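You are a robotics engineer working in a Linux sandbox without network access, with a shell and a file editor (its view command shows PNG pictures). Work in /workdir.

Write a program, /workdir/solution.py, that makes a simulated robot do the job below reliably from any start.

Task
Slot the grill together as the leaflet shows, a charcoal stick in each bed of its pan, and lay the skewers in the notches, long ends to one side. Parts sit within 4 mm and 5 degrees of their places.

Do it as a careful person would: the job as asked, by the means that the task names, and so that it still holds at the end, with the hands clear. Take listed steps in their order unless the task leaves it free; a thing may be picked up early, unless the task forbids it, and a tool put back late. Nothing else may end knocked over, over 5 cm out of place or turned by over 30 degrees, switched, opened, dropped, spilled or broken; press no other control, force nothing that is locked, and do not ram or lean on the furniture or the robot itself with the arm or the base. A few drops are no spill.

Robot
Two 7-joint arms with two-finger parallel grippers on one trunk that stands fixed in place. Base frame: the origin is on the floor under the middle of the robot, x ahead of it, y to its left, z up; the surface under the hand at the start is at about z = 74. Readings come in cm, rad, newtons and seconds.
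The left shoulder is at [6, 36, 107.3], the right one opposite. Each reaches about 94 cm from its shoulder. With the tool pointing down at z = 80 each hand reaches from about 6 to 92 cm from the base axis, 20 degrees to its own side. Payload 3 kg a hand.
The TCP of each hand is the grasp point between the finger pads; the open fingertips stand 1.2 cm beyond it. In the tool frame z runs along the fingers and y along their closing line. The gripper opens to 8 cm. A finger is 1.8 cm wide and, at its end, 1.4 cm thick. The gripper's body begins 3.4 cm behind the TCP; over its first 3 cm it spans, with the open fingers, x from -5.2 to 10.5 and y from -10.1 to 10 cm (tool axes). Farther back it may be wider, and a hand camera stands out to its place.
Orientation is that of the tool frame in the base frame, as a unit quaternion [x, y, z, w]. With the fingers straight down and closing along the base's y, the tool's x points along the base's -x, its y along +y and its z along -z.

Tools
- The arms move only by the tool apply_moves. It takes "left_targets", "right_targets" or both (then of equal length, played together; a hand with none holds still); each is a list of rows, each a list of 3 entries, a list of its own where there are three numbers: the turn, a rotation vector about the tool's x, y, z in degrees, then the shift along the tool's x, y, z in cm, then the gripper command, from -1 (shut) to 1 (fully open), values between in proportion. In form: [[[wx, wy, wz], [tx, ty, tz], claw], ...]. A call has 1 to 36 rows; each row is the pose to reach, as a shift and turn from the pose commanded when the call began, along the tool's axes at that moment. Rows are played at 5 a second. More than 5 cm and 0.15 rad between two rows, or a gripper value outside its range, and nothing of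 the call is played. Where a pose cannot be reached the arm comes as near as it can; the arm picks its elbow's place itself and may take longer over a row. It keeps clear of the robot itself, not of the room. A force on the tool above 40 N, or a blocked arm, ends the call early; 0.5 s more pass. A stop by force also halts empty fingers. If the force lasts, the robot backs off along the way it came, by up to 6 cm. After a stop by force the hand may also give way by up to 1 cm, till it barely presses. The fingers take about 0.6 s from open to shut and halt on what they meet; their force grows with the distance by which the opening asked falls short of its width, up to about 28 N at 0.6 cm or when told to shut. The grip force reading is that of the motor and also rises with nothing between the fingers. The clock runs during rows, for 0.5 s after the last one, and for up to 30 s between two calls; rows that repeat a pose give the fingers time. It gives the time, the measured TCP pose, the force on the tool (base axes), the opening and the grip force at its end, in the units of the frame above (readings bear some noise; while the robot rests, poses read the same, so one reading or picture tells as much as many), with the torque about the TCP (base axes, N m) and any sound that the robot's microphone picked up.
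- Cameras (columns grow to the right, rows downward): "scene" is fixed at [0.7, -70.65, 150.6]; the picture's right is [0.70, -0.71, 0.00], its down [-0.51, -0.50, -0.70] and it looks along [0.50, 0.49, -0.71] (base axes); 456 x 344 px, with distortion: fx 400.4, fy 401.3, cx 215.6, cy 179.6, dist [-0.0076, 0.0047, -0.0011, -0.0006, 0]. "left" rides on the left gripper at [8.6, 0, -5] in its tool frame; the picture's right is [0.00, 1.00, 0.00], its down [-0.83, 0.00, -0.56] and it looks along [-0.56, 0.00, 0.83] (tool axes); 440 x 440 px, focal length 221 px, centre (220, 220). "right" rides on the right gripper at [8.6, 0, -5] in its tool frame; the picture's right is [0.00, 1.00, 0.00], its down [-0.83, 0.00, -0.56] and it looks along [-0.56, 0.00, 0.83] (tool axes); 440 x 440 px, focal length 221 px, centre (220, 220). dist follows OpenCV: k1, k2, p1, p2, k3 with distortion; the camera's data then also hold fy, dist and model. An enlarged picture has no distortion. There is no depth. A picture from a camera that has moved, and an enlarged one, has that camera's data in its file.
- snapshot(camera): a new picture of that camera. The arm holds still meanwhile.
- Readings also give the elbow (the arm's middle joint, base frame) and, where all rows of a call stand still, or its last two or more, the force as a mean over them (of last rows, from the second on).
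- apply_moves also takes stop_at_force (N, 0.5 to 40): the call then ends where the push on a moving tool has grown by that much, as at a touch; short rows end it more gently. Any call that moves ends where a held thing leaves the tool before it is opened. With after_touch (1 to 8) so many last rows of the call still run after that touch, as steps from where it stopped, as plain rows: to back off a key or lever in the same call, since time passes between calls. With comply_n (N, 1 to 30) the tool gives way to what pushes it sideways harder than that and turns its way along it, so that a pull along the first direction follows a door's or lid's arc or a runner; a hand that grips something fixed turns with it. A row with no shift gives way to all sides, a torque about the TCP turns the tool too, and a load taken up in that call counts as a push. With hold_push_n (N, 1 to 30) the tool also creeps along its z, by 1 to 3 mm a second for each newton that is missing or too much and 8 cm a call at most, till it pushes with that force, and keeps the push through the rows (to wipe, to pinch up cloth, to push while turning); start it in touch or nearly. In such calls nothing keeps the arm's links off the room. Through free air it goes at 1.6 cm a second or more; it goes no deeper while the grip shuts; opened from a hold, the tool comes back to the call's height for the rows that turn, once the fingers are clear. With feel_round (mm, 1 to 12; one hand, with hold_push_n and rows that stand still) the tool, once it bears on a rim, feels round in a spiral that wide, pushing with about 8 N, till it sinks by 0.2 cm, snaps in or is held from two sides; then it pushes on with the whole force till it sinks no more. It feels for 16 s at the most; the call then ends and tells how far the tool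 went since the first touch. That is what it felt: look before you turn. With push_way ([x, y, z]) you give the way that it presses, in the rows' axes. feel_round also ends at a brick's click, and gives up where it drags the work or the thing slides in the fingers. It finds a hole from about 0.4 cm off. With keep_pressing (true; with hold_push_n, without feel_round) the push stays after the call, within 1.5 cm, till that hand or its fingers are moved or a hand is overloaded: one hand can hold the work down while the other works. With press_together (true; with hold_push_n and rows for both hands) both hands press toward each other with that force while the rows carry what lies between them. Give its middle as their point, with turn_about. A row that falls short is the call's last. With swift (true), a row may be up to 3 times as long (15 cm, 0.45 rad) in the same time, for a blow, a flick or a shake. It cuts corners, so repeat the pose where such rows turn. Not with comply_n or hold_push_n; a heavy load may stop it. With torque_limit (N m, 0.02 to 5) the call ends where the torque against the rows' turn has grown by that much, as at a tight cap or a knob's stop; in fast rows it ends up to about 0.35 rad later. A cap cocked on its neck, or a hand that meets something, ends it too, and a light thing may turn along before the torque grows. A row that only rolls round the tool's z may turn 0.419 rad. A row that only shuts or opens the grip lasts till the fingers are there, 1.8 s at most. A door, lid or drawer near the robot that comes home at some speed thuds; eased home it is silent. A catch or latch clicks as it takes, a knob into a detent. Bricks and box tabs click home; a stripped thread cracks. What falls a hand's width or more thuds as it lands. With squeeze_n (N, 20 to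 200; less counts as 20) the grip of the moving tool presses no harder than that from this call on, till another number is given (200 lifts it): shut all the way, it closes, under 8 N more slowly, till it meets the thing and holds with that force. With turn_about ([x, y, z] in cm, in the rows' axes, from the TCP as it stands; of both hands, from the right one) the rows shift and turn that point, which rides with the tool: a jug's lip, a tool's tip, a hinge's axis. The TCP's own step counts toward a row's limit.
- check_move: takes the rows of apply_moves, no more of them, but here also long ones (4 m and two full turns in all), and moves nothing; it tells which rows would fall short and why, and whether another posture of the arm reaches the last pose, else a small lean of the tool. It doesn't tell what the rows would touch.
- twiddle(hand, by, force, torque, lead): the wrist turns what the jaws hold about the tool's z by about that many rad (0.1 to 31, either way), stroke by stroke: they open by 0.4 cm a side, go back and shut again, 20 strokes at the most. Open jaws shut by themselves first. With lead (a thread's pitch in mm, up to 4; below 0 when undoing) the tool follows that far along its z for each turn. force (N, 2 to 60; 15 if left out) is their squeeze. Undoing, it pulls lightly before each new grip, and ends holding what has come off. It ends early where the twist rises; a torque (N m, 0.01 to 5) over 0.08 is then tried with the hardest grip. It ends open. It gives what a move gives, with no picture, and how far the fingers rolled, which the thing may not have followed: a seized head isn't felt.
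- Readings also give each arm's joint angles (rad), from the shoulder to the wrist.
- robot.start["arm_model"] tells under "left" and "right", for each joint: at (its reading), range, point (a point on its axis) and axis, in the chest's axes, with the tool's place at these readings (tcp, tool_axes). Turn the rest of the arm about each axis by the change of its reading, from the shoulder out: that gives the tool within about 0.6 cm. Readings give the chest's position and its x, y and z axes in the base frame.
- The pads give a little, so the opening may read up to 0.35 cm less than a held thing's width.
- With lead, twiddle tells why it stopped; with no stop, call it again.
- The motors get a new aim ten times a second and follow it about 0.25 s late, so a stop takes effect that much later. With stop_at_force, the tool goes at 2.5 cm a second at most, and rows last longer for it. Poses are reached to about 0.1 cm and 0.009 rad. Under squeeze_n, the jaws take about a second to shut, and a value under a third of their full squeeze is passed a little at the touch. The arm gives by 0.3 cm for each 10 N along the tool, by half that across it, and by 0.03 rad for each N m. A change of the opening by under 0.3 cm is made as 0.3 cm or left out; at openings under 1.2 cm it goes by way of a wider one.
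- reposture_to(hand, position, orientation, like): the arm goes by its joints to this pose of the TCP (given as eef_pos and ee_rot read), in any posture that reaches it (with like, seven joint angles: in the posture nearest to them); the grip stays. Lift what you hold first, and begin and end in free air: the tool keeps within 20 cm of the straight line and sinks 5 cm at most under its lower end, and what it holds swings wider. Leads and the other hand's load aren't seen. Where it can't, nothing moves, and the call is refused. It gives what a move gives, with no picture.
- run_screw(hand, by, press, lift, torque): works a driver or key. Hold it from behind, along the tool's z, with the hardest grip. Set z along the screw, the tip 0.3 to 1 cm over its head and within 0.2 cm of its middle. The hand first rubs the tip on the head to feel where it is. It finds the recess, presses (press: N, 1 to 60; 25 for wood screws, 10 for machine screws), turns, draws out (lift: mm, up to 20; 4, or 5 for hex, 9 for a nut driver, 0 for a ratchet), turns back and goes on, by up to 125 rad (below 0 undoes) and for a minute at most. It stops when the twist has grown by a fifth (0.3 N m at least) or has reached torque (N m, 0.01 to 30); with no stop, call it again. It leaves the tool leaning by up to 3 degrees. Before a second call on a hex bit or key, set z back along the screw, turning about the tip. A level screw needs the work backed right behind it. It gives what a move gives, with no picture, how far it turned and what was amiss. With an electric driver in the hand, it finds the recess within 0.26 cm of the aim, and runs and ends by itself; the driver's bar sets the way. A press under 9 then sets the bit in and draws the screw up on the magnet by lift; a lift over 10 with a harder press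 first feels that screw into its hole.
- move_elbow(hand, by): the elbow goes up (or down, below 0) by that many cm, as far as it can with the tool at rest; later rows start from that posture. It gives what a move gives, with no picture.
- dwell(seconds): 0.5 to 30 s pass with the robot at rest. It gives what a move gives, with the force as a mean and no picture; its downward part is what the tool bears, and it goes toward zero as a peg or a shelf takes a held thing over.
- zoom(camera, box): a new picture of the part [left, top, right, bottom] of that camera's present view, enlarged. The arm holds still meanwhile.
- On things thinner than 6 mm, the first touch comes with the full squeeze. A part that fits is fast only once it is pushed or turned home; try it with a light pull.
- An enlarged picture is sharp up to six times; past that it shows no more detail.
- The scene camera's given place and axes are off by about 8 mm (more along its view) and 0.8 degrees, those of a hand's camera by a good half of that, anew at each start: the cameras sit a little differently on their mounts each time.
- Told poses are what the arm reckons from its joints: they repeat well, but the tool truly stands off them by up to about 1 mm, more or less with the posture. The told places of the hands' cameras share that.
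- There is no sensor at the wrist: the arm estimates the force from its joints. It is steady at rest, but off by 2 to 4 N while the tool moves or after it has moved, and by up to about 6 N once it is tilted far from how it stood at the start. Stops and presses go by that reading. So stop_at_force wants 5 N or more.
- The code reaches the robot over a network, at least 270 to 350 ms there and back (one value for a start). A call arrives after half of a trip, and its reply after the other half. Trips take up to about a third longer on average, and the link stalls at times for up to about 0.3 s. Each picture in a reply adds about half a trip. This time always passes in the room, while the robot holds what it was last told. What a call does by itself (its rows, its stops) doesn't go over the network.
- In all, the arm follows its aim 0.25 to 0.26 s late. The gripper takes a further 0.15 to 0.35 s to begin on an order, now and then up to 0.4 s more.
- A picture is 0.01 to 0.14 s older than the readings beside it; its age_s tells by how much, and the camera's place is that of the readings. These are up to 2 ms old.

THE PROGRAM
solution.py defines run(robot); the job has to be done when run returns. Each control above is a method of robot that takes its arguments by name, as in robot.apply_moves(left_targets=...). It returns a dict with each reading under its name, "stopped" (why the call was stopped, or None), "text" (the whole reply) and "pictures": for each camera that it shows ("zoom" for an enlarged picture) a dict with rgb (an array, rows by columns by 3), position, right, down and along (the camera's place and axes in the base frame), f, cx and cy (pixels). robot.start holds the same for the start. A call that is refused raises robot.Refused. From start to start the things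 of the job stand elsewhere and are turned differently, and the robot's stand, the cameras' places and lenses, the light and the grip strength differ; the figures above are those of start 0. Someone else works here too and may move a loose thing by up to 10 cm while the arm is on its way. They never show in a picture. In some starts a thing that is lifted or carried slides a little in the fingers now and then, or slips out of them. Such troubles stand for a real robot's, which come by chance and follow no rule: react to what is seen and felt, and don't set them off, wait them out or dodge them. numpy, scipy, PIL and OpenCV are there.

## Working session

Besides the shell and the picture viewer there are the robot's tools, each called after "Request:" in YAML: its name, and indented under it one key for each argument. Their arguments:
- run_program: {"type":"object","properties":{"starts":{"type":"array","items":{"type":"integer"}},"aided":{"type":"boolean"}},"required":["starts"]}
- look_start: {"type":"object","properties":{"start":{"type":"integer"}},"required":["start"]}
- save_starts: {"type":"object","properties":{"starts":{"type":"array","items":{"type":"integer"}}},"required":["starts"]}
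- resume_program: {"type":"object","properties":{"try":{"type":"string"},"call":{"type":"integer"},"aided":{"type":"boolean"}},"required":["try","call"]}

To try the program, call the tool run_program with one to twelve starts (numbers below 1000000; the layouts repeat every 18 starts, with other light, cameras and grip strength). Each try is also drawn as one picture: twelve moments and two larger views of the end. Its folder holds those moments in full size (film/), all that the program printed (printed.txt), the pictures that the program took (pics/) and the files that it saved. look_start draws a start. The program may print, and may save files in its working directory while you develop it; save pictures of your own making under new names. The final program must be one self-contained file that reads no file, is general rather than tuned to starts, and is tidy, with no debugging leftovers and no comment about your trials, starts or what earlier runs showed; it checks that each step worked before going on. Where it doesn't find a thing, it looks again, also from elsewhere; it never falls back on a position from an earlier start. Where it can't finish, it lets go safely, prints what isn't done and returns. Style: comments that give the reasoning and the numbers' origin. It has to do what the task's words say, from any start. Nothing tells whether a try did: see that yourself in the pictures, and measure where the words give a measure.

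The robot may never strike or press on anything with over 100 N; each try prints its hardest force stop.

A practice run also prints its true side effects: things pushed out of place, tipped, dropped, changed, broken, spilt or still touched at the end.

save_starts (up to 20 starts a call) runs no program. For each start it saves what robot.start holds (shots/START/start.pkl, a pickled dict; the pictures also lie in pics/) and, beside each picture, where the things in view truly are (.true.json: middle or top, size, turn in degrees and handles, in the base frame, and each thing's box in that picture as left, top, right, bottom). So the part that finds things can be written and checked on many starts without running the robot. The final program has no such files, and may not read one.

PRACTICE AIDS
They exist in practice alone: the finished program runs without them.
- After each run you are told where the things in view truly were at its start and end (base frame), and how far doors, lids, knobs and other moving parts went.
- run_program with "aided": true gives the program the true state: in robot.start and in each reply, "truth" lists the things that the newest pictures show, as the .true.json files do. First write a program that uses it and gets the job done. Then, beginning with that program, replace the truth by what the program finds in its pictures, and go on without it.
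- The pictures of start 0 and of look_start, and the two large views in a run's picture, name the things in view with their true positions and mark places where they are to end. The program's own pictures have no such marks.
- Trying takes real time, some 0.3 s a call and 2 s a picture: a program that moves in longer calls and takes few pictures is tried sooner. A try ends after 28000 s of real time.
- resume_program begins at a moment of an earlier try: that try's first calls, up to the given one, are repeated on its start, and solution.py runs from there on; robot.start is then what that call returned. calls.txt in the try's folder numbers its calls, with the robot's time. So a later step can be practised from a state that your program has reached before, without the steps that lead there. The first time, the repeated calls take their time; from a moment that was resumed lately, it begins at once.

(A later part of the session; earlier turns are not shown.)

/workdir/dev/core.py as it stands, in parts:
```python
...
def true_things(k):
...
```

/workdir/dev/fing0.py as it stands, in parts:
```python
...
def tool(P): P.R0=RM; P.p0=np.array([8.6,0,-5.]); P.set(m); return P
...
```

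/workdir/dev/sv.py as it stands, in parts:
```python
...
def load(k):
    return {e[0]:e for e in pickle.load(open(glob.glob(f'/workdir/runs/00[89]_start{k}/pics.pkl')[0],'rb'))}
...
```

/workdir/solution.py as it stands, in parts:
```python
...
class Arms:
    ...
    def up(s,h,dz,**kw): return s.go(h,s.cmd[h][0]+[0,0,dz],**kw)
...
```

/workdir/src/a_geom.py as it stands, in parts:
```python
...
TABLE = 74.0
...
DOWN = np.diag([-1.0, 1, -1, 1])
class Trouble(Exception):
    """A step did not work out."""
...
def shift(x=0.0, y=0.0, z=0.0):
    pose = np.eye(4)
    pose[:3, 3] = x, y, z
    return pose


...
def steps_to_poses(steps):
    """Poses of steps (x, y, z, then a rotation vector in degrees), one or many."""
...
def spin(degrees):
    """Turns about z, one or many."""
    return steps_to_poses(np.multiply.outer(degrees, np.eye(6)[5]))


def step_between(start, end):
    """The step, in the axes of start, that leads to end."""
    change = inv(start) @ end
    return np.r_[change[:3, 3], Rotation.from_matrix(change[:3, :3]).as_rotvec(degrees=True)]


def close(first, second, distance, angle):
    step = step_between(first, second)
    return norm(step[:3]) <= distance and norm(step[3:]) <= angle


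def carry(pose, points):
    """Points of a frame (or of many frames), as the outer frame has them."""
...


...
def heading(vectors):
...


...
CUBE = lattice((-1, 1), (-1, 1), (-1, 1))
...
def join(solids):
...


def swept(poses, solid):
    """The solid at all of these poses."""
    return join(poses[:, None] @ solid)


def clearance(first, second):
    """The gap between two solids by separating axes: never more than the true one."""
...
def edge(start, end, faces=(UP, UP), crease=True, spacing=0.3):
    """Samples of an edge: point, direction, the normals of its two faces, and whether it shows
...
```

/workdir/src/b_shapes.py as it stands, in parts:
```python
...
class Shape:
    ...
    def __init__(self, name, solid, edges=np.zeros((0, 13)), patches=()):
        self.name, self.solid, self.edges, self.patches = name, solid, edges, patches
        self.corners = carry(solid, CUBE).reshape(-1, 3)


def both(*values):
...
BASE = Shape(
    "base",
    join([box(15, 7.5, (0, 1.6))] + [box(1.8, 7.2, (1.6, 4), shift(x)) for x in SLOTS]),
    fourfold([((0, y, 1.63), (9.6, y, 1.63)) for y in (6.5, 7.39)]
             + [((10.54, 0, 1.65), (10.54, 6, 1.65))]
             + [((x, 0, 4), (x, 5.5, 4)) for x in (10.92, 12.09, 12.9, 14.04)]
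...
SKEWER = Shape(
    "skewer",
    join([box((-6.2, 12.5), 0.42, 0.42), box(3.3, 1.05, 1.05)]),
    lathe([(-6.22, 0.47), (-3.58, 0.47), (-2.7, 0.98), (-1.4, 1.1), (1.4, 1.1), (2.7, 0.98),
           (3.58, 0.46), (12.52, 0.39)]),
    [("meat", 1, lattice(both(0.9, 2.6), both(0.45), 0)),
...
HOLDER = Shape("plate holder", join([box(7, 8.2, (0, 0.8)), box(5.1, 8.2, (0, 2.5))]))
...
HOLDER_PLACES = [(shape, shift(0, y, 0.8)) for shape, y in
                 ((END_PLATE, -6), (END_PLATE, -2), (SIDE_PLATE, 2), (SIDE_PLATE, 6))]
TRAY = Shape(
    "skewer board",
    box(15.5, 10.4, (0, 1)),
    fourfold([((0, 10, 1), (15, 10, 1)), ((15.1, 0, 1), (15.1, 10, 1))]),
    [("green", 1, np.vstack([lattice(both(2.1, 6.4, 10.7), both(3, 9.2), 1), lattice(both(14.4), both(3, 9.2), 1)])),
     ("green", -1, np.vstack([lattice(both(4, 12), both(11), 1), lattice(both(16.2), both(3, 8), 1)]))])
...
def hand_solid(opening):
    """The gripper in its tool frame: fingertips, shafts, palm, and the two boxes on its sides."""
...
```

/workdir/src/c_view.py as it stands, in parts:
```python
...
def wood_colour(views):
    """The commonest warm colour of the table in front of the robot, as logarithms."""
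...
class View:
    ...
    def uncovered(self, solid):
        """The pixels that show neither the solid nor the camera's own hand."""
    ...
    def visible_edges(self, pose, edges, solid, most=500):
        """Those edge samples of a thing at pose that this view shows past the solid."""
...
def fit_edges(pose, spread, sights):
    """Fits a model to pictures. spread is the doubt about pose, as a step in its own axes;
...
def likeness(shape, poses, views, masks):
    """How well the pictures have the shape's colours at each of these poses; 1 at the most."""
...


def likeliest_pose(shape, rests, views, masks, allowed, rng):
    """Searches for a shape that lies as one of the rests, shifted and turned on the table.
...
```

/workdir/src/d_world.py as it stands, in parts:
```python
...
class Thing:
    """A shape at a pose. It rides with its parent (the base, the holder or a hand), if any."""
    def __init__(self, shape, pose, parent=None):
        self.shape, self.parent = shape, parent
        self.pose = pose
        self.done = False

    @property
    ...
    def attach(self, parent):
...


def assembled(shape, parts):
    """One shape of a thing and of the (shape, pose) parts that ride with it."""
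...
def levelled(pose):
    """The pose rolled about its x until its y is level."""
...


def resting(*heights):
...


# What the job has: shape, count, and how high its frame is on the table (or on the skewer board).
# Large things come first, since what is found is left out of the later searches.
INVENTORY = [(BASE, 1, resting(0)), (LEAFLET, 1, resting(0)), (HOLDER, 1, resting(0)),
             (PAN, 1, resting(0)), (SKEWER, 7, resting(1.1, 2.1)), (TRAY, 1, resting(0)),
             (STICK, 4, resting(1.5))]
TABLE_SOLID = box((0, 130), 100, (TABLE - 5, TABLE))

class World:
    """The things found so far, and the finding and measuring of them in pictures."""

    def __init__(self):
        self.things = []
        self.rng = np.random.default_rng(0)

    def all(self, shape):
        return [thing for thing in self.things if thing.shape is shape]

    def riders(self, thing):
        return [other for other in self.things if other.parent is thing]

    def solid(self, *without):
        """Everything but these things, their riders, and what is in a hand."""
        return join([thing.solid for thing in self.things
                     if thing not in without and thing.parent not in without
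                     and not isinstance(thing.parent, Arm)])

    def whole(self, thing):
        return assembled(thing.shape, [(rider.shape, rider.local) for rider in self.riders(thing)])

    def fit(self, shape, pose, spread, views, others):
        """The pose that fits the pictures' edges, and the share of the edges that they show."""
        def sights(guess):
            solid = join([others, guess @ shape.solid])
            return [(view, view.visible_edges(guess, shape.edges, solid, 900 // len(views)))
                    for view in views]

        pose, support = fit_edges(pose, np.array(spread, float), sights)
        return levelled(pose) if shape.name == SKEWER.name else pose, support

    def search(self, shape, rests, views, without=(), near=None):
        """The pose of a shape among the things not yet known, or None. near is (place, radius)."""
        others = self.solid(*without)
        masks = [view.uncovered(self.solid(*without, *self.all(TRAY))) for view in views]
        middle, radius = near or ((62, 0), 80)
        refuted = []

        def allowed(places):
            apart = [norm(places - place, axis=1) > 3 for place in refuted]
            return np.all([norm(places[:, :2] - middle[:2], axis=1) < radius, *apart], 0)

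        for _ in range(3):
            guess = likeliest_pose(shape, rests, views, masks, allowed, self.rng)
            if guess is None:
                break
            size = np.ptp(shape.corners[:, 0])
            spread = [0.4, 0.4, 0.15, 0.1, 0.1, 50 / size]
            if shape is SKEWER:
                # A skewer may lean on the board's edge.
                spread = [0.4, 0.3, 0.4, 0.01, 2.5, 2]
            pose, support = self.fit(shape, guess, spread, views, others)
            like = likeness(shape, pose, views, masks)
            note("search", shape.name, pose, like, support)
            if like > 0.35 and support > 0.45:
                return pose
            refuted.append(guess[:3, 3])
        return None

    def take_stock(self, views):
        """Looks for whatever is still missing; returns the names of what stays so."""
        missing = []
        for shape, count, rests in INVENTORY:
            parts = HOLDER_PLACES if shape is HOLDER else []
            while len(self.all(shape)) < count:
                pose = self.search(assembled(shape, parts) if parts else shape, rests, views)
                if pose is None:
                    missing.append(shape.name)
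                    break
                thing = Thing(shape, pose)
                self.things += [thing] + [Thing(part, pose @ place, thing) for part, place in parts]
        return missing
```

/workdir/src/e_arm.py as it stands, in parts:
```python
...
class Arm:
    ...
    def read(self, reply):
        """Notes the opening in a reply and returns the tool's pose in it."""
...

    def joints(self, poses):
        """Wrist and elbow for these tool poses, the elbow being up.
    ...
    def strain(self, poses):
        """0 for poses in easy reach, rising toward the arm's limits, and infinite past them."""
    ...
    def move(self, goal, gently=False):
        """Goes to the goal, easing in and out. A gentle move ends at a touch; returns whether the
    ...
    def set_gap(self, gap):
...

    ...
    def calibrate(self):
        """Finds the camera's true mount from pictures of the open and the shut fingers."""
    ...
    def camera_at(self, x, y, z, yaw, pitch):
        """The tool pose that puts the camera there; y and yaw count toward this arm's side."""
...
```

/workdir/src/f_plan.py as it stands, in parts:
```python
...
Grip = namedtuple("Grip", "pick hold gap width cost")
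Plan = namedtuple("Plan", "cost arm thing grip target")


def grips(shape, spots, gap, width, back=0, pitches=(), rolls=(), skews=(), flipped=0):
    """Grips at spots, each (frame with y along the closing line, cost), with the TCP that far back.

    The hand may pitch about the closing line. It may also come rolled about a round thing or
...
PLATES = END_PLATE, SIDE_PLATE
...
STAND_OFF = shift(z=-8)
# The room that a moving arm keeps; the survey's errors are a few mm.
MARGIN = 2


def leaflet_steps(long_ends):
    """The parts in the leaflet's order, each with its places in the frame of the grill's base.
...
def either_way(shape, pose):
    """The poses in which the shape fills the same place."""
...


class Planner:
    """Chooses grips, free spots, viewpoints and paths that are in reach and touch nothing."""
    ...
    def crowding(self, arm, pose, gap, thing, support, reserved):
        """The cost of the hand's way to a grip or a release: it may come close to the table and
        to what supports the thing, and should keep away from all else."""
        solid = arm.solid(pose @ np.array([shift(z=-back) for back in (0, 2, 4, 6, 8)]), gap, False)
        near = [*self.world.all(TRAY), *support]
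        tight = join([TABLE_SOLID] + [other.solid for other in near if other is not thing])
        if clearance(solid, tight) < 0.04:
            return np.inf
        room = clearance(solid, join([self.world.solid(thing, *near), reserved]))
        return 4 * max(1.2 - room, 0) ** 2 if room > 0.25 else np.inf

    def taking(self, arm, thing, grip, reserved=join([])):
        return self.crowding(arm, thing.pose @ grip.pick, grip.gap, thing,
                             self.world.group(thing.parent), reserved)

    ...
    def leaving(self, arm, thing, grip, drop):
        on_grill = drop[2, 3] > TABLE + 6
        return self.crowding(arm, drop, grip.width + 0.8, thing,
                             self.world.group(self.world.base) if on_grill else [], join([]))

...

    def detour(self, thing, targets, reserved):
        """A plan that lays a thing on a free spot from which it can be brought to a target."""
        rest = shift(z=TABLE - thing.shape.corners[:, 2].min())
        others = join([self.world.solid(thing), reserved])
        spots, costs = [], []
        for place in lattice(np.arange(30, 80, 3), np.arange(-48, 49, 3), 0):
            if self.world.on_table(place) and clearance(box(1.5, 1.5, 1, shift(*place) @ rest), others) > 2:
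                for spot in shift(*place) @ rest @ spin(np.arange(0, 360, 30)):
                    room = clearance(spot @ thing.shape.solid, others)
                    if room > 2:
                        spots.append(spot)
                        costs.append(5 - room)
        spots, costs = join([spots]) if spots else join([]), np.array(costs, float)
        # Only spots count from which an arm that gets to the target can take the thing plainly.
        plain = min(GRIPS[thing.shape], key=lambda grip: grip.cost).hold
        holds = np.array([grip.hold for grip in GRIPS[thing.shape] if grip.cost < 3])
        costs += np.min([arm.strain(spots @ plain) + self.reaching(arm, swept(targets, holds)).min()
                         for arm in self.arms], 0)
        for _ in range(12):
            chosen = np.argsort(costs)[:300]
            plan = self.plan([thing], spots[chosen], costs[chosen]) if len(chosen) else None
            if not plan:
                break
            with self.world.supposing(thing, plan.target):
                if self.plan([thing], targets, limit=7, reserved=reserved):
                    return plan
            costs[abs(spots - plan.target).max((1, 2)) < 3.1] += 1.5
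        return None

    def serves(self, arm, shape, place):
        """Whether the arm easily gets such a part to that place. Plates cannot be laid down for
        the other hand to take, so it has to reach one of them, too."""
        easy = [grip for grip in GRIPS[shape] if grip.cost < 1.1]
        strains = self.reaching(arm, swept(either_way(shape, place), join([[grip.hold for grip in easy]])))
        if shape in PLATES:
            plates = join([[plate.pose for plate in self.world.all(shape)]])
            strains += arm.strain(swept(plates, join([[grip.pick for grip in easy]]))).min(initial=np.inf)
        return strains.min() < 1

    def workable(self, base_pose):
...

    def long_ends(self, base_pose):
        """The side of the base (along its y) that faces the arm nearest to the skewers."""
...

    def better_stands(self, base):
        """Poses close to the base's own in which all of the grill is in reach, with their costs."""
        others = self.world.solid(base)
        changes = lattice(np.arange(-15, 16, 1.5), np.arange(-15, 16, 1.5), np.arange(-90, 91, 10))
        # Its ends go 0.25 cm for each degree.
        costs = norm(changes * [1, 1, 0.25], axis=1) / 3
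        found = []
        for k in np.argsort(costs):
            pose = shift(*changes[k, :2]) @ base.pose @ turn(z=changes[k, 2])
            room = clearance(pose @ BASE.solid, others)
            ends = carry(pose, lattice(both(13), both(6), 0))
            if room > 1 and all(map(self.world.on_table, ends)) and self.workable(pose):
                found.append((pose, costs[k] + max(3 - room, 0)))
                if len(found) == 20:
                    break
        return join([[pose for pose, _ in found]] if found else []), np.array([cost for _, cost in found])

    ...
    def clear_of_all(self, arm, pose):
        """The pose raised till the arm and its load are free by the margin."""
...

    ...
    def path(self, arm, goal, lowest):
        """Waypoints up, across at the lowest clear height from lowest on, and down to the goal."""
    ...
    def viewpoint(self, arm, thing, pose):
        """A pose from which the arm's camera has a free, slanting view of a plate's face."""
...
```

```bash
cd /workdir; python - <<'E'
def sub(f,a,b):
    s=open(f).read(); assert s.count(a)==1,(f,a,s.count(a)); open(f,'w').write(s.replace(a,b))
f='src/f_plan.py'
sub(f,'"cost arm thing grip target")','"cost arm thing grip target")\n\n\ndef on_grill(tool):\n    """Whether a tool that lets go in this pose does so on the grill, not on the table."""\n    return tool[2, 3] > TABLE + 6')
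sub(f,'''        on_grill = drop[2, 3] > TABLE + 6
        return self.crowding(arm, drop, grip.width + 0.8, thing,
                             self.world.group(self.world.base) if on_grill else [], join([]))''',
'''        support = self.world.group(self.world.base) if on_grill(drop) else []
        return self.crowding(arm, drop, grip.width + 0.8, thing, support, join([]))''')
sub(f,'''        near = [*self.world.all(TRAY), *support]
        tight = join([TABLE_SOLID] + [other.solid for other in near if other is not thing])''',
'''        tight = join([TABLE_SOLID] + [other.solid for other in support if other is not thing])''')
sub(f,'self.world.solid(thing, *near), reserved','self.world.solid(thing, *support), reserved')
sub(f,'''        return self.crowding(arm, thing.pose @ grip.pick, grip.gap, thing,
                             self.world.group(thing.parent), reserved)''',
'''        on_board = self.world.all(TRAY) if thing.pose[2, 3] > TABLE + 1.7 else []
        support = self.world.group(thing.parent) if thing.parent else on_board
        return self.crowding(arm, thing.pose @ grip.pick, grip.gap, thing, support, reserved)''')
sub(f,'''            with self.world.supposing(thing, plan.target):
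                if self.plan([thing], targets, limit=7, reserved=reserved):
                    return plan
''','''            if self.plan([Thing(thing.shape, plan.target)], targets, limit=EASY, reserved=reserved):
                return plan
''')
sub(f,'MARGIN = 2\n','MARGIN = 2\n# Rather than follow a plan that costs more, the thing is laid down and taken anew.\nEASY = 7\n')
sub(f,'rest = shift(z=TABLE - thing.shape.corners[:, 2].min())','rest = shift(z=TABLE + thing.shape.rest)')
sub(f,'''        spots, costs = join([spots]) if spots else join([]), np.array(costs, float)''','''        spots, costs = stack(spots), np.array(costs, float)''')
sub(f,'''swept(either_way(shape, place), join([[grip.hold for grip in easy]])))''','''swept(either_way(shape, place), stack(grip.hold for grip in easy)))''')
sub(f,'''            plates = join([[plate.pose for plate in self.world.all(shape)]])
            strains += arm.strain(swept(plates, join([[grip.pick for grip in easy]]))).min(initial=np.inf)''',
'''            plates = stack(plate.pose for plate in self.world.all(shape))
            strains += arm.strain(swept(plates, stack(grip.pick for grip in easy))).min(initial=np.inf)''')
sub(f,'''join([[pose for pose, _ in found]] if found else [])''','''stack(pose for pose, _ in found)''')
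f='src/a_geom.py'
sub(f,'''def swept(''','''def stack(poses):
    return np.reshape(list(poses), (-1, 4, 4))


def swept(''')
f='src/b_shapes.py'
sub(f,'''        self.corners = carry(solid, CUBE).reshape(-1, 3)
''','''        self.corners = carry(solid, CUBE).reshape(-1, 3)
        self.rest = -self.corners[:, 2].min()
''')
f='src/d_world.py'
s=open(f).read()
s=s.replace("        self.done = False\n","")
s=s[:s.index('class World:')]+'''class World:
    """The things found so far, and the finding and measuring of them in pictures."""

    def __init__(self):
        self.things = []
        self.footholds = np.zeros((0, 2), np.float32)
        self.rng = np.random.default_rng(0)

    def all(self, shape):
        return [thing for thing in self.things if thing.shape is shape]

    @property
    def base(self):
        return next(iter(self.all(BASE)), None)

    def riders(self, thing):
        return [other for other in self.things if other.parent is thing]

    def group(self, thing):
        return [thing, *self.riders(thing)]

    def solid(self, *without):
        """Everything but these things, their riders, and what is in a hand."""
        return join([thing.solid for thing in self.things
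                     if thing not in without and thing.parent not in without
                     and not isinstance(thing.parent, Arm)])

    def whole(self, thing):
        return assembled(thing.shape, [(rider.shape, rider.local) for rider in self.riders(thing)])

    def on_table(self, place):
        """Whether a place lies among the places where things have stood, and so on the table."""
        outline = cv2.convexHull(self.footholds)
        return cv2.pointPolygonTest(outline, (float(place[0]), float(place[1])), True) > 0

    def fit(self, shape, pose, spread, views, others):
        """The pose that fits the pictures' edges, and the share of the edges that they show."""
        def sights(guess):
            solid = join([others, guess @ shape.solid])
            return [(view, view.visible_edges(guess, shape.edges, solid, 900 // len(views)))
                    for view in views]

        pose, support = fit_edges(pose, np.array(spread, float), sights)
        return levelled(pose) if shape.name == SKEWER.name else pose, support

    def sight(self, thing, views, spread):
        """The pose in which the views show a thing with its riders, or None if they do not."""
        guess = thing.pose
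        if thing.parent is None and thing.shape is not SKEWER:
            guess = shift(*guess[:2, 3], TABLE + thing.shape.rest) @ spin(heading(guess[:3, 0]))
        loads = [other.solid for other in self.things
                 if isinstance(other.parent, Arm) and other is not thing]
        pose, support = self.fit(self.whole(thing), guess, spread, views,
                                 join([self.solid(thing), *loads]))
        return pose if support > 0.5 else None

    def measure(self, thing, views, spread):
        pose = self.sight(thing, views, spread)
        if pose is None:
            raise Trouble(f"the {thing.shape.name} is not where it should be")
        thing.pose = pose

    def search(self, shape, rests, views, *without):
        """The pose of a shape among the things not yet known, or None."""
        others = self.solid(*without)
        masks = [view.uncovered(self.solid(*without, *self.all(TRAY))) for view in views]
        refuted = []

        def allowed(places):
            # Nearer than 22 cm stands the robot itself.
            ahead = (places[:, 0] > 22) & (norm(places[:, :2], axis=1) < 130)
            return np.all([ahead, *(norm(places - place, axis=1) > 3 for place in refuted)], 0)

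        for _ in range(3):
            guess = likeliest_pose(shape, rests, views, masks, allowed, self.rng)
            if guess is None:
                break
            pose, support = self.fit(shape, guess, lying_spread(shape), views, others)
            like = likeness(shape, pose, views, masks)
            if min(like, support) > 0.45 and like + support > 1.15:
                return pose
            refuted.append(guess[:3, 3])
        return None

    def take_stock(self, views):
        """Checks what is known and looks for what is not; returns the names of what is missing."""
        for thing in [thing for thing in self.things if thing.parent is None]:
            whole = self.whole(thing)
            if len(whole.edges):
                pose = self.sight(thing, views, lying_spread(thing.shape))
                if pose is None and self.riders(thing):
                    pose = self.search(whole, resting(0), views, thing)
                if pose is not None:
                    thing.pose = pose
                elif not self.riders(thing):
                    self.things.remove(thing)
        missing = []
        for shape, count, rests in INVENTORY:
            parts = HOLDER_PLACES if shape is HOLDER else []
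            while len(self.all(shape)) < count:
                pose = self.search(assembled(shape, parts) if parts else shape, rests, views)
                if pose is None:
                    missing.append(shape.name)
                    break
                thing = Thing(shape, pose)
                self.things += [thing] + [Thing(part, pose @ place, thing) for part, place in parts]
                # What is large stands on the table with all of its foot; a skewer may overhang.
                foot = thing.shape.corners * (0 if shape is SKEWER else 1)
                self.footholds = np.vstack([self.footholds, carry(pose, foot)[:, :2]], dtype=np.float32)
        return missing
'''
s=s.replace('''# What the job has:''','''def lying_spread(shape):
    """The doubt about a thing that was seen lying there; a skewer may lean on the board's edge."""
    if shape is SKEWER:
        return [0.4, 0.3, 0.3, 0.01, 2.5, 2]
    return [0.4, 0.4, 0.12, 0.1, 0.1, 40 / np.ptp(shape.corners[:, 0])]


# What the job has:''')
open(f,'w').write(s)
E
cat > src/g_job.py <<'E'


# ---------------------------------------------------------------- the job

# Camera stations for each arm (x, y toward its side, z, yaw, pitch). From the first round the
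# cameras see all that the arms reach; the second looks behind what stands in their way.
PARK = 30, 62, 114, -45, 5
ROUNDS = [[(44, 30, 117, 0, 15), (64, 28, 117, 0, 15), (52, 2, 117, 0, 20), PARK],
          [(55, 55, 115, -40, 25), (68, 40, 114, -80, 25), (62, 12, 115, 70, 25),
           (38, 15, 115, 0, 30), PARK]]
# How a thing may have slid in the fingers: in their plane, hardly out of it.
IN_HAND = [0.5, 0.06, 0.4, 0.7, 3, 0.7]
# How far a part that was let go may have settled from where it was held.
SETTLED = [0.3, 0.3, 0.2, 1.5, 1.5, 1.5]


class Job:
    def __init__(self, robot):
        self.arms = [Arm(robot, side) for side in ("left", "right")]
        self.world = World()
        self.planner = Planner(self.world, self.arms)

    def other(self, arm):
        return self.arms[arm is self.arms[0]]

    def travel(self, arm, goal):
        # An empty hand passes over the height of the finished grill, in case things were moved.
        far = not arm.held and not close(arm.pose, goal, 6, 30)
        for point in self.planner.path(arm, goal, TABLE + 18 * far):
            arm.move(point)

    def park(self, arm):
        if not close(arm.pose, arm.camera_at(*PARK), 1, 5):
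            self.travel(arm, arm.camera_at(*PARK))

    def send(self, arm, goal):
        self.park(self.other(arm))
        self.travel(arm, goal)

    def look(self, arm, at=None):
        other = self.other(arm)
        hand = other.pose @ hand_solid(other.opening)
        return arm.look(join([hand, other.solid(other.pose, other.opening, False)[len(hand):]]), at)

    def survey(self):
        views = []
        for stations in ROUNDS:
            for arm in self.arms:
                own = []
                for station in stations:
                    self.send(arm, arm.camera_at(*station))
                    if not arm.held:
                        arm.gap = 8
                        if arm.mount is CAMERA_MOUNT:
                            arm.calibrate()
                    own.append(self.look(arm))
                    if arm.held:
                        own[-1].hand = join([own[-1].hand, arm.held.solid])
                if arm.wood is None:
                    arm.wood = wood_colour(own)
                for view in own:
                    view.wood = arm.wood
                views += own
            if not self.world.take_stock(views):
                break

    def steps(self):
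        base = self.world.base
        laid = [thing for thing in self.world.riders(base) if thing.shape is SKEWER]
        return leaflet_steps(np.sign(laid[0].local[1, 0]) if laid else self.planner.long_ends(base.pose))

    def fills(self, thing, place):
        """Whether a thing sits in a place of the grill: 4 mm and 5 degrees, less what is unsure."""
        return thing.parent is self.world.base and any(
            close(thing.local, pose, 0.33, 4) for pose in either_way(thing.shape, place))

    def state(self):
        """For each step: the shape, its open places, and the things of it that fill none."""
        for shape, places in self.steps():
            things = self.world.all(shape)
            yield (shape, [place for place in places if not any(self.fills(t, place) for t in things)],
                   [t for t in things if not any(self.fills(t, place) for place in places)])

    def targets(self, shape, places):
        return join(either_way(shape, self.world.base.pose @ place) for place in places)

    def grill_to_come(self, shape):
        """The room that the grill will have taken by the end of this shape's step."""
        solids = []
        for part, places in self.steps():
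            solids.append(swept(self.world.base.pose @ stack(places), part.solid))
            if part is shape:
                return join(solids)

    def next_plan(self):
        """What to move next, or None when all places are filled."""
        base, planner = self.world.base, self.planner
        if base is None:
            raise Trouble("the base is not to be seen")
        if not self.world.riders(base) and (base.parent or not planner.workable(base.pose)):
            stands, costs = planner.better_stands(base)
            plan = planner.plan([base], stands, costs) if len(stands) else None
            if plan:
                return plan
        to_do = [step for step in self.state() if step[1]]
        if not to_do:
            return None
        held = [arm.held for arm in self.arms if arm.held]
        # What the growing grill would wall in is laid aside while the hand still gets at it.
        for shape, places, things in to_do[1:]:
            reserved = self.grill_to_come(shape)
            for thing in things:
                if shape not in PLATES and (thing in held or not held and planner.walled_in(thing, reserved)):
                    plan = planner.detour(thing, self.targets(shape, places), reserved)
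                    if plan:
                        return plan
        shape, places, things = to_do[0]
        things = [thing for thing in things if thing in held] or things
        if not things:
            raise Trouble(f"no {shape.name} is to be seen")
        # The farthest place gets the first choice among the parts.
        middle = np.mean([thing.pose[:3, 3] for thing in things], 0)
        places.sort(key=lambda place: -norm((base.pose @ place)[:3, 3] - middle))
        plans = itertools.chain(
            (planner.plan(things, self.targets(shape, [place]), limit=EASY) for place in places),
            (planner.detour(thing, self.targets(shape, places), self.grill_to_come(shape))
             for thing in things if shape not in PLATES),
            (planner.plan(things, self.targets(shape, [place])) for place in places))
        plan = next(filter(None, plans), None)
        if not plan:
            raise Trouble(f"there is no way to get a {shape.name} to its place")
        return plan

    def pick(self, arm, thing, grip):
        """Takes a thing after a close look; False if that look calls for another grip."""
        spread = lying_spread(thing.shape)
        if thing.shape in PLATES:
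            # From over its grip the camera sees a plate edge on, so it first looks at its face.
            self.park(self.other(arm))
            self.travel(arm, self.planner.viewpoint(arm, thing, thing.pose))
            views = [self.look(arm, carry(thing.pose, thing.shape.corners * 1.3))]
            self.world.measure(thing.parent or thing, views, spread)
            self.world.measure(thing, views, [0.3, 0.1, 0.1, 1, 0.5, 0.5])
            spread = [0.05, 0.25, 0.05, 1, 0.1, 1]
        arm.gap = grip.gap
        self.send(arm, thing.pose @ grip.pick @ STAND_OFF)
        self.world.measure(thing, [self.look(arm)], spread)
        goal = thing.pose @ grip.pick
        if not np.isfinite(self.planner.taking(arm, thing, grip) + arm.strain(goal)):
            return False
        arm.move(goal @ shift(z=-6))
        if not arm.move(goal, gently=True):
            raise Trouble(f"the hand met something on its way to the {thing.shape.name}")
        arm.set_gap(0)
        if abs(arm.opening - grip.width) > 0.12 + 0.15 * grip.width:
            arm.set_gap(grip.gap)
            raise Trouble(f"the fingers missed the {thing.shape.name}")
        arm.held, arm.grip = thing, grip
        thing.parent, thing.local = arm, inv(grip.hold)
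        arm.move(self.planner.clear_of_all(arm, arm.pose))
        return True

    def watch(self, arm, thing):
        """The other hand's view of a plate at the grill, brought into line with the grill as the
        working hand has measured it, which cancels the difference between the two arms."""
        base = self.world.base
        view = self.look(self.other(arm), carry(thing.pose, thing.shape.corners * 1.3 + [0, 0, -3]))
        seen = self.world.sight(base, [view], [0.2, 0.2, 0.1, 0.1, 0.1, 0.3])
        if seen is None:
            raise Trouble("the base is not where it should be")
        view.camera = base.pose @ inv(seen) @ view.camera
        return view

    def put(self, arm, target):
        thing, base, world = arm.held, self.world.base, self.world
        seat = on_grill(target @ inv(thing.local))
        watched = seat and thing.shape in PLATES
        place = inv(base.pose) @ target
        self.send(arm, self.planner.clear_of_all(arm, target @ inv(thing.local)))
        if watched:
            self.travel(self.other(arm), self.planner.viewpoint(self.other(arm), thing, target))
        for _ in range(3):
            views = [self.look(arm)]
            if seat:
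                world.measure(base, views, lying_spread(BASE))
                target = base.pose @ place
            world.measure(thing, [self.watch(arm, thing)] if watched else views, IN_HAND)
            rise = shift(z=thing.pose[2, 3] - target[2, 3])
            goal = shift(z=0.1) @ target @ inv(thing.local)
            arm.move(rise @ goal)
            if arm.move(goal, gently=True):
                if seat:
                    world.measure(thing, [self.watch(arm, thing) if watched else self.look(arm)], IN_HAND)
                if close(thing.pose, target, 0.4, 3):
                    break
            arm.move(rise @ goal)
        else:
            raise Trouble(f"the {thing.shape.name} does not go home")
        self.let_go(arm, base if seat else None)
        views = [self.look(arm)] + ([self.watch(arm, thing)] if watched else [])
        world.measure(thing, views, SETTLED if seat else lying_spread(thing.shape))

    def let_go(self, arm, parent):
        arm.held.attach(parent)
        arm.held = None
        arm.set_gap(min(8, arm.grip.width + 0.9))
        arm.move(arm.pose @ STAND_OFF)

    def recover(self):
        """Backs off after a trouble and takes stock afresh."""
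        for arm in self.arms:
            if arm.held and arm.opening < arm.grip.width / 2:
                self.world.things.remove(arm.held)
                arm.held = None
            if arm.pose[2, 3] < TABLE + 22:
                arm.move(self.planner.clear_of_all(arm, arm.pose))
        self.survey()

    def work(self):
        troubles = 0
        self.survey()
        for _ in range(60):
            try:
                plan = self.next_plan()
                if not plan:
                    break
                if plan.arm.held or self.pick(plan.arm, plan.thing, plan.grip):
                    self.put(plan.arm, plan.target)
            except Trouble as trouble:
                print(f"Trouble: {trouble}.")
                troubles += 1
                if troubles > 3:
                    break
                self.recover()
        for arm in self.arms:
            self.park(arm)


def run(robot):
    Job(robot).work()
E
python - <<'E'
def sub(f,a,b):
    s=open(f).read(); assert s.count(a)==1,(f,a,s.count(a)); open(f,'w').write(s.replace(a,b))
sub('/workdir/src/f_plan.py','''    def detour(self''','''    def walled_in(self, thing, reserved):
        """Whether a thing will be much harder to take once the reserved room is built up."""
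        if clearance(thing.solid, reserved) >= 5 and norm(reserved[:, :2, 3] - thing.pose[:2, 3], axis=1).min() > 30:
            return False
        now = self.plan([thing], thing.pose[None])
        return bool(now) and not self.plan([thing], thing.pose[None], limit=max(now.cost + 2, 4),
                                           reserved=reserved)

    def detour(self''')
E
cat > dev/wrap.py <<'E'


# ================================================================ development wrapper
import pickle, time, traceback
np.set_printoptions(precision=2, suppress=True, linewidth=200)
_LOG = []
_STATE = {"t": 0, "n": 0, "truth": None, "file": None}
def _log(*a):
    line = " ".join(str(x) for x in a)
    _LOG.append(line)
    if _STATE["file"]: print("#%d t%.0f" % (_STATE["n"], _STATE["t"]), line, file=_STATE["file"], flush=True)
def _p(pose): return "%s y%.1f" % (pose[:3, 3], heading(pose[:3, 0]))
_NAMES = {"base": "grill base", "end plate": "grill end plate", "side plate": "notched side plate", "pan": "charcoal pan", "charcoal stick": "charcoal stick", "skewer": "pork skewer"}
_MID = {"base": (0, 0, 2), "end plate": (0, 0, 5), "side plate": (0, 0, 3.8), "pan": (0, 0, 1.2), "charcoal stick": (0, 0, 0), "skewer": (3.15, 0, 0)}
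def _err(name, pose):
    T = _STATE["truth"]
    if not T or name not in _NAMES: return ""
    mid = carry(pose, np.array([_MID[name]], float))[0]
    c = [np.array(t.get("middle", t.get("centre", t.get("position", [0, 0, 0]))), float) for t in T if t.get("name") == _NAMES[name]]
    return "err %s" % (mid - min(c, key=lambda x: norm(x - mid))) if c else ""
class _Rec:
    def __init__(s, robot):
        s.r, s.calls, s.start, s.Refused = robot, [], robot.start, robot.Refused
    def __getattr__(s, name):
        def call(**kw):
            r = getattr(s.r, name)(**kw)
            s.calls.append((name, kw, r))
            _STATE["n"] += 1; _STATE["t"] = r.get("time", 0)
            if r.get("truth") and r.get("pictures"): _STATE["truth"] = r["truth"]
            _STATE["last"] = r
            extra = [l for l in r["text"].split("\n") if not l.startswith(("left_", "right_", "chest", "time", "left joints", "right joints", "truth"))]
            if name == "apply_moves" and (r["stopped"] or extra): _log("   REPLY", r["stopped"], [e[:200] for e in extra if e != r["stopped"]])
            return r
        return call
def _wrap(cls, name, after):
    f = getattr(cls, name)
    def g(s, *a, **k):
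        t = time.process_time(); r = f(s, *a, **k); after(s, r, time.process_time() - t, *a, **k); return r
    setattr(cls, name, g)
def _after_play(s, r, dt, poses, **k):
    L = _STATE["last"]; m = s.read(L); d = step_between(poses[-1], m)
    _log("  play", s.side[0], len(poses), _p(poses[-1]), "off %.2f %.1f" % (norm(d[:3]), norm(d[3:])), "op", s.opening, "F", L[s.side + "_contact_force"],
         "elb", (np.array(L[s.side + "_elbow"]) - s.joints(m)[1]).round(0), "gentle" if k else "")
_wrap(Arm, "play", _after_play)
_wrap(World, "fit", lambda s, r, dt, shape, pose, spread, views, others: _log(" fit", shape.name, len(views), _p(r[0]), "step", step_between(pose, r[0]), "sup %.2f" % r[1], _err(shape.name, r[0])))
_wrap(World, "search", lambda s, r, dt, shape, *a: _log("search", shape.name, "none" if r is None else _p(r), "%.1fs" % dt))
_wrap(Arm, "calibrate", lambda s, r, dt: _log("mount", s.side, step_between(CAMERA_MOUNT, s.mount)))
_wrap(Job, "next_plan", lambda s, r, dt: _log("PLAN", r and "%s %s cost %.1f from %s to %s grip %s" % (r.arm.side, r.thing.shape.name, r.cost, _p(r.thing.pose), _p(r.target), step_between(DOWN, r.grip.pick)), "%.1fs" % dt))
_recover = Job.recover
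def _rec(s, *a):
    _log("TROUBLE", traceback.format_exc().strip().split("\n")[-1]); return _recover(s, *a)
Job.recover = _rec
_run = run
def run(robot):
    _STATE["file"] = open("log.txt", "w"); rec = _Rec(robot); t = time.process_time()
    try:
        _run(rec)
    except Exception:
        _log(traceback.format_exc()); print(traceback.format_exc()[-600:])
    finally:
        pickle.dump((robot.start, rec.calls), open("rec.pkl", "wb"))
        print("calls", len(rec.calls), "time %.0f cpu %.0f" % (_STATE["t"], time.process_time() - t))
E
cat > dev/build.sh <<'E'
#!/bin/sh
# build.sh [dev]
cd /workdir; cat src/[a-z]_*.py > solution.py
[ "$1" = dev ] && cat dev/wrap.py >> solution.py
python -m py_compile solution.py && wc -l solution.py
E
chmod +x dev/build.sh; dev/build.sh dev; python - <<'E'
import json
print(json.load(open('/workdir/shots/0/pics/000_scene.true.json')) if __import__('os').path.exists('/workdir/shots/0/pics/000_scene.true.json') else __import__('os').listdir('/workdir/shots/0/pics'))
E
```

```text
1501 solution.py
{'time_s': 0.0, 'things': [{'name': 'grill base', 'centre': [55.5, -15.0, 76.0], 'size': [30.0, 15.0, 4.0], 'yaw': -90.0, 'tilt': 0, 'foot_top_z': [74.0, 78.0], 'box': [152, 131, 266, 220]}, {'name': 'grill end plate', 'centre': [51.7, 8.4, 79.8], 'size': [0.3, 12.0, 10.0], 'yaw': -83.0, 'tilt': 0, 'foot_top_z': [74.8, 84.8], 'box': [123, 104, 155, 153]}, {'name': 'notched side plate', 'centre': [50.7, 16.3, 78.6], 'size': [29.0, 0.3, 7.6], 'yaw': 7.0, 'tilt': 0, 'foot_top_z': [74.8, 82.4], 'box': [81, 90, 156, 157]}, {'name': 'grill end plate', 'centre': [52.2, 4.4, 79.8], 'size': [0.3, 12.0, 10.0], 'yaw': -83.0, 'tilt': 0, 'foot_top_z': [74.8, 84.8], 'box': [133, 109, 167, 158]}, {'name': 'notched side plate', 'centre': [51.2, 12.3, 78.6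], 'size': [29.0, 0.3, 7.6], 'yaw': 7.0, 'tilt': 0, 'foot_top_z': [74.8, 82.4], 'box': [90, 94, 166, 162]}, {'name': 'charcoal pan', 'centre': [40.6, -14.1, 75.2], 'size': [27.6, 8.0, 2.4], 'yaw': -96.0, 'tilt': 0, 'foot_top_z': [74.0, 76.4], 'box': [125, 166, 205, 240]}, {'name': 'charcoal stick', 'centre': [32.0, 13.5, 75.5], 'size': [3.5, 6.6, 3.0], 'yaw': 11.0, 'tilt': 0, 'foot_top_z': [74.0, 77.0], 'box': [62, 154, 88, 174]}, {'name': 'charcoal stick', 'centre': [60.0, 35.5, 75.5], 'size': [3.5, 6.6, 3.0], 'yaw': -92.0, 'tilt': 0, 'foot_top_z': [74.0, 77.0], 'box': [101, 85, 123, 102]}, {'name': 'charcoal stick', 'centre': [53.6, 24.1, 75.5], 'size': [3.5, 6.6, 3.0], 'yaw': -108.0, 'tilt': 0, 'foot_top_z': [74.0, 77.0], 'box': [105, 107, 125, 120]}, {'name': 'charcoal stick', 'centre': [76.9, 0.3, 75.5], 'size': [3.5, 6.6, 3.0], 'yaw': 138.0, 'tilt': 0, 'foot_top_z': [74.0, 77.0], 'box': [215, 106, 228, 126]}, {'name': 'pork skewer', 'centre': [35.0, -48.5, 76.1], 'size': [2.2, 18.7, 2.2], 'yaw': -3.0, 'tilt': 0, 'foot_top_z': [75.0, 77.2], 'box': [219, 269, 287, 334]}, {'name': 'pork skewer', 'centre': [53.4, -33.1, 75.1], 'size': [2.2, 18.7, 2.2], 'yaw': -90.0, 'tilt': 0, 'foot_top_z': [74.0, 76.2], 'box': [226, 192, 277, 236]}, {'name': 'pork skewer', 'centre': [43.5, -49.0, 76.1], 'size': [2.2, 18.7, 2.2], 'yaw': -3.0, 'tilt': 0, 'foot_top_z': [75.0, 77.2], 'box': [246, 247, 315, 307]}, {'name': 'pork skewer', 'centre': [29.6, -17.8, 75.1], 'size': [2.2, 18.7, 2.2], 'yaw': 171.0, 'tilt': 0, 'foot_top_z': [74.0, 76.2], 'box': [118, 208, 160, 262]}, {'name': 'pork skewer', 'centre': [52.1, -49.5, 76.1], 'size': [2.2, 18.7, 2.2], 'yaw': -3.0, 'tilt': 0, 'foot_top_z': [75.0, 77.2], 'box': [272, 227, 340, 281]}, {'name': 'pork skewer', 'centre': [56.4, -49.7, 76.1],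 'size': [2.2, 18.7, 2.2], 'yaw': -3.0, 'tilt': 0, 'foot_top_z': [75.0, 77.2], 'box': [284, 217, 351, 270]}]}
```

```bash
cd /workdir; cat > dev/dry.py <<'E'
import sys
exec(open('/workdir/dev/core.py').read())
SH={s.name:s for s in (BASE,END_PLATE,SIDE_PLATE,PAN,STICK,SKEWER,HOLDER,TRAY,LEAFLET)}
class Fake:
    def __init__(s,k):
        s.start=pickle.load(open(f'/workdir/shots/{k}/start.pkl','rb')); s.st=dict(s.start); s.P={}; s.n=0; s.rows=0; s.job=None
        for h in ('left','right'):
            T=shift(*s.st[h+'_eef_pos']); T[:3,:3]=Rotation.from_quat(s.st[h+'_ee_rot']).as_matrix(); s.P[h]=T
    def apply_moves(s,stop_at_force=None,**kw):
        (key,rows),=kw.items(); h=key[:-8]; assert len(rows)<=36,len(rows); s.n+=1; s.rows+=len(rows)
        prev=s.P[h]; arm=s.job.arms[h=='right']
        for w,t,c in rows:
            T=s.P[h]@steps_to_poses(list(t)+list(w)); assert close(prev,T,5,8.59),step_between(prev,T); prev=T; assert -1<=c<=1
            sp=norm(arm.joints(T)[0]-arm.shoulder)
            if not 21.3<sp<71.9: print('   SPAN',h,sp,T[:3,3])
        s.P[h]=T; s.st[h+'_eef_pos']=list(T[:3,3]); s.st[h+'_ee_rot']=list(Rotation.from_matrix(T[:3,:3]).as_quat())
        s.st[h+'_opening']=max(4*(c+1),s.width if c==-1 else 0); return dict(s.st)
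def load_world(k,W):
    L=pickle.load(open(f'/workdir/dev/w{k}.pkl','rb')); holder=None
    if k==11:
        L=[e for e in L if not(e[0]=='charcoal stick')]+[(s.name,p) for s,p in true_things(k) if s is STICK]
    for n,p in L:
        t=Thing(SH[n],p); W.things.append(t)
        if n==HOLDER.name: holder=t
        if SH[n] in PLATES: t.attach(holder)
        W.footholds=np.vstack([W.footholds,carry(p,t.shape.corners*(t.shape is not SKEWER))[:,:2]],dtype=np.float32)
def dry(k,verbose,mod=None):
    R=Fake(k); J=Job(R); R.job=J; R.width=0; load_world(k,J.world)
    if mod: mod(J)
    J.survey=lambda *a:[J.park(a) for a in J.arms]; J.look=lambda *a,**k:None; J.watch=lambda *a:None; J.world.measure=lambda *a:None
    J.inspect=lambda *a:None
    np_=J.next_plan; out=[]
    def nxt():
        t=time.time(); r=np_()
        if r:
            R.width=r.grip.width; seat=on_grill(r.target@r.grip.hold)
            out.append('%s%s%s%.0f'%(r.arm.side[0].upper(),{'base':'B','end plate':'e','side plate':'s','pan':'p','charcoal stick':'c','skewer':'k'}[r.thing.shape.name],'' if seat else '>',r.cost))
            if verbose or not seat: print('  ',out[-1],r.thing.pose[:2,3],'%.0f'%heading(r.thing.pose[:3,0]),'->',r.target[:2,3],'%.0f'%heading(r.target[:3,0]),'at',r.grip.pick[:3,3],'axis',r.grip.pick[:3,2],'%.1fs'%(time.time()-t))
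        return r
    J.next_plan=nxt; t=time.time(); J.work()
    print(k,' '.join(out),'calls',R.n,'rows',R.rows,'%.0fs'%(time.time()-t),flush=True)
if __name__=='__main__':
    for k in map(int,sys.argv[2:]): dry(k,sys.argv[1]=='v')
E
python dev/dry.py v 13
```

```text
   Rc>5 [71.26  5.26] 101 -> [42.  6.] 60 at [-2.2   0.    0.55] axis [ 0.  0. -1.] 2.8s
   Re0 [60.06  6.06] 0 -> [ 65.58 -27.39] 0 at [0. 0. 7.] axis [ 0.  0. -1.] 1.7s
   Re0 [60.06 10.06] 0 -> [65.54 -2.39] 0 at [0. 0. 7.] axis [ 0.  0. -1.] 1.7s
   Rp0 [ 48.95 -14.97] -90 -> [ 65.56 -14.89] -90 at [0.  3.9 2.5] axis [ 0.  0. -1.] 1.7s
   Rc0 [42.  6.] 60 -> [ 65.57 -17.69] 0 at [0.   0.   0.55] axis [ 0.  0. -1.] 3.6s
   Lc0 [74.73 32.03] -27 -> [ 65.56 -12.09] 0 at [0.   0.   0.55] axis [ 0.  0. -1.] 4.2s
Trouble: there is no way to get a charcoal stick to its place.
Trouble: there is no way to get a charcoal stick to its place.
Trouble: there is no way to get a charcoal stick to its place.
Trouble: there is no way to get a charcoal stick to its place.
13 Rc>5 Re0 Re0 Rp0 Rc0 Lc0 calls 102 rows 917 310s
```

```bash
cd /workdir; cat > dev/ed.py <<'E'
def sub(f,a,b):
    f='/workdir/src/'+[x for x in __import__('os').listdir('/workdir/src') if x.startswith(f+'_')][0] if len(f)==1 else f
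    s=open(f).read(); assert s.count(a)==1,(f,a,s.count(a)); open(f,'w').write(s.replace(a,b))
E
python - <<'E'
exec(open('/workdir/dev/ed.py').read())
sub('f','''def on_grill(tool):''','''def release_gap(grip):
    """Just enough to let go: in the pan's outer beds the fingers have no more room."""
    return max(grip.width + 0.5, 1.5)


def on_grill(tool):''')
sub('f','drop, grip.width + 0.8, thing','drop, release_gap(grip), thing')
sub('g','arm.set_gap(min(8, arm.grip.width + 0.9))','arm.set_gap(release_gap(arm.grip))')
sub('g','troubles > 3','troubles > 0')
E
(timeout 550 python dev/dry.py q 13 0 1 2 3 4 5 6 7 > /tmp/d1.txt 2>&1 &) ; timeout 550 python dev/dry.py q 8 9 10 11 12 14 15 16 17 > /tmp/d2.txt 2>&1; sleep 20; cat /tmp/d1.txt /tmp/d2.txt
```

```text
   Rc>5 [71.26  5.26] 101 -> [42.  6.] 60 at [-2.2   0.    0.55] axis [ 0.  0. -1.] 2.3s
   Lc>3 [45.25 25.14] 38 -> [54. 33.] 60 at [0.  0.8 0.4] axis [ 0.  0. -1.] 4.7s
13 Rc>5 Re0 Re0 Rp0 Rc0 Lc2 Lc0 Lc>3 Lc0 Rs0 Rs0 Rk1 Rk1 Rk1 Rk1 Rk0 Rk1 Rk3 calls 279 rows 2785 31s
   Rk>4 [ 56.55 -33.4 ] 179 -> [30.  0.] -150 at [6.3 0.  0.7] axis [ 0.  0. -1.] 1.9s
   Lc>3 [53.5  23.93] -18 -> [54. 33.] 0 at [0.  0.8 0.4] axis [ 0.  0. -1.] 10.8s
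   Rc>5 [31.95 13.28] -79 -> [57. 30.] -60 at [-0.   -0.14  0.38] axis [ 0.    0.34 -0.94] 6.6s
Trouble: there is no way to get a skewer to its place.
0 Rk>4 Re0 Re0 Lp0 Lc0 Lc1 Lc>3 Lc0 Rc>5 Lc0 Rs0 Rs0 Lk0 Rk1 Rk1 Rk0 Rk1 calls 265 rows 2606 101s
Trouble: there is no way to get a charcoal stick to its place.
1 Re0 Re0 Lp0 Lc0 Lc0 Lc0 calls 97 rows 910 8s
2 Re0 Re0 Lp0 Lc2 Lc3 Lc3 Lc5 Rs0 Ls0 Rk1 Rk0 Rk1 Rk1 Rk0 Rk1 Rk2 calls 249 rows 2566 16s
   Lc>1 [70.83 27.05] -101 -> [78.  6.] -120 at [1.1  0.   0.55] axis [ 0.  0. -1.] 0.4s
   Rk>6 [ 42.12 -31.79] 80 -> [42. 24.] 150 at [-5.1  0.   0.4] axis [ 0.  0. -1.] 2.9s
3 Le0 Lc>1 Le0 Lp0 Rc0 Lc0 Lc0 Lc0 Ls0 Ls0 Rk1 Rk1 Rk1 Rk0 Rk2 Rk2 Rk>6 Rk0 calls 280 rows 2858 41s
Trouble: the left arm has no free way.
8 Re1 Re0 calls 36 rows 372 3s
   LB>2 [75.35  4.94] -90 -> [73.85  4.94] -90 at [-12.5   0.    3.1] axis [ 0.  0. -1.] 2.2s
   Lc>2 [86.34 43.63] -58 -> [78. 45.] -60 at [-0.08  0.    0.54] axis [ 0.14  0.   -0.99] 2.1s
9 LB>2 Le1 Le0 Rp0 Lc0 Lc6 Lc7 Lc>2 Lc0 Ls0 Ls0 Rk1 Rk1 Rk2 Rk1 Rk2 Rk2 Rk2 calls 275 rows 2718 24s
   Rk>3 [ 80.43 -17.53] 97 -> [ 42. -24.] -30 at [6.3  0.06 0.4 ] axis [ 0.   -0.14 -0.99] 2.6s
   Lk>0 [ 42. -24.] -30 -> [66. 36.] 30 at [6.3 0.  0.4] axis [ 0.  0. -1.] 0.8s
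10 Rk>3 Lk>0 Re0 Le0 Lp0 Rc0 Rc0 Lc0 Lc0 Ls0 Ls0 Lk0 Rk0 Rk0 Rk0 Rk1 Rk1 Rk0 calls 284 rows 2946 16s
   Rc>2 [33.8 41.1] -136 -> [39. 18.] -150 at [0.08 0.   0.54] axis [-0.14  0.   -0.99] 8.7s
Trouble: the right arm has no free way.
11 Re0 Re0 Lp0 Lc0 Rc>2 calls 70 rows 667 24s
   Rk>7 [ 65.76 -31.66] 95 -> [78. 18.] -150 at [7.69 0.09 0.67] axis [-0.28 -0.13 -0.95] 9.1s
   Lc>3 [36.1 47.6] 155 -> [60. 48.] -150 at [-0.   -0.07  0.39] axis [ 0.    0.17 -0.98] 1.3s
12 Rk>7 Re0 Re0 Lp0 Lc0 Lc0 Lc0 Lc>3 Lc0 Ls0 Ls0 Lk0 Lk1 Lk0 Rk1 Rk1 Rk1 Lk2 calls 273 rows 2611 22s
Trouble: the right arm has no free way.
14 Le0 Re0 Lp0 Lc0 Lc0 Rc0 calls 84 rows 751 76s
   Lc>5 [88.17 47.88] -92 -> [78. 48.] -90 at [-0.   -0.14  0.38] axis [ 0.    0.34 -0.94] 1.3s
Trouble: there is no way to get a charcoal stick to its place.
15 Le1 Le0 Lp0 Lc5 Lc>5 Lc0 calls 98 rows 848 8s
   Lc>4 [85.87  3.4 ] 176 -> [78. 18.] -90 at [0.23 0.   0.5 ] axis [-0.42  0.   -0.91] 0.2s
   Lc>2 [78. 18.] -90 -> [51. -9.] -120 at [0.  0.  0.4] axis [ 0.  0. -1.] 3.0s
   Rk>5 [ 39.8 -39.5] 74 -> [42. -6.] 120 at [-5.1  0.   0.4] axis [ 0.  0. -1.] 1.2s
16 Lc>4 Re0 Re0 Rp0 Lc0 Lc2 Lc3 Lc>2 Rc0 Rs0 Ls0 Rk1 Rk1 Rk0 Rk1 Rk1 Rk0 Rk>5 Rk0 calls 295 rows 2999 23s
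   LB>4 [74.13 -0.27] 6 -> [66.63  2.73] 6 at [-12.5   0.    3.1] axis [ 0.  0. -1.] 1.8s
   Lc>8 [72.43 15.68] -153 -> [ 42. -21.] 120 at [0.   0.14 0.38] axis [-0.   -0.34 -0.94] 4.7s
   Lc>2 [84.45 16.83] -35 -> [45.  9.] -90 at [-0.08  0.    0.54] axis [ 0.14  0.   -0.99] 0.2s
   Lk>4 [ 40.17 -38.05] -77 -> [ 42. -15.] -60 at [-5.1  0.   0.4] axis [ 0.  0. -1.] 0.8s
17 LB>4 Lc>8 Lc>2 Le1 Le0 Lp0 Lc0 Lc0 Rc2 Lc3 Ls0 Ls0 Rk2 Rk3 Rk3 Rk3 Rk4 Rk4 Lk>4 Lk0 calls 294 rows 2647 14s
```

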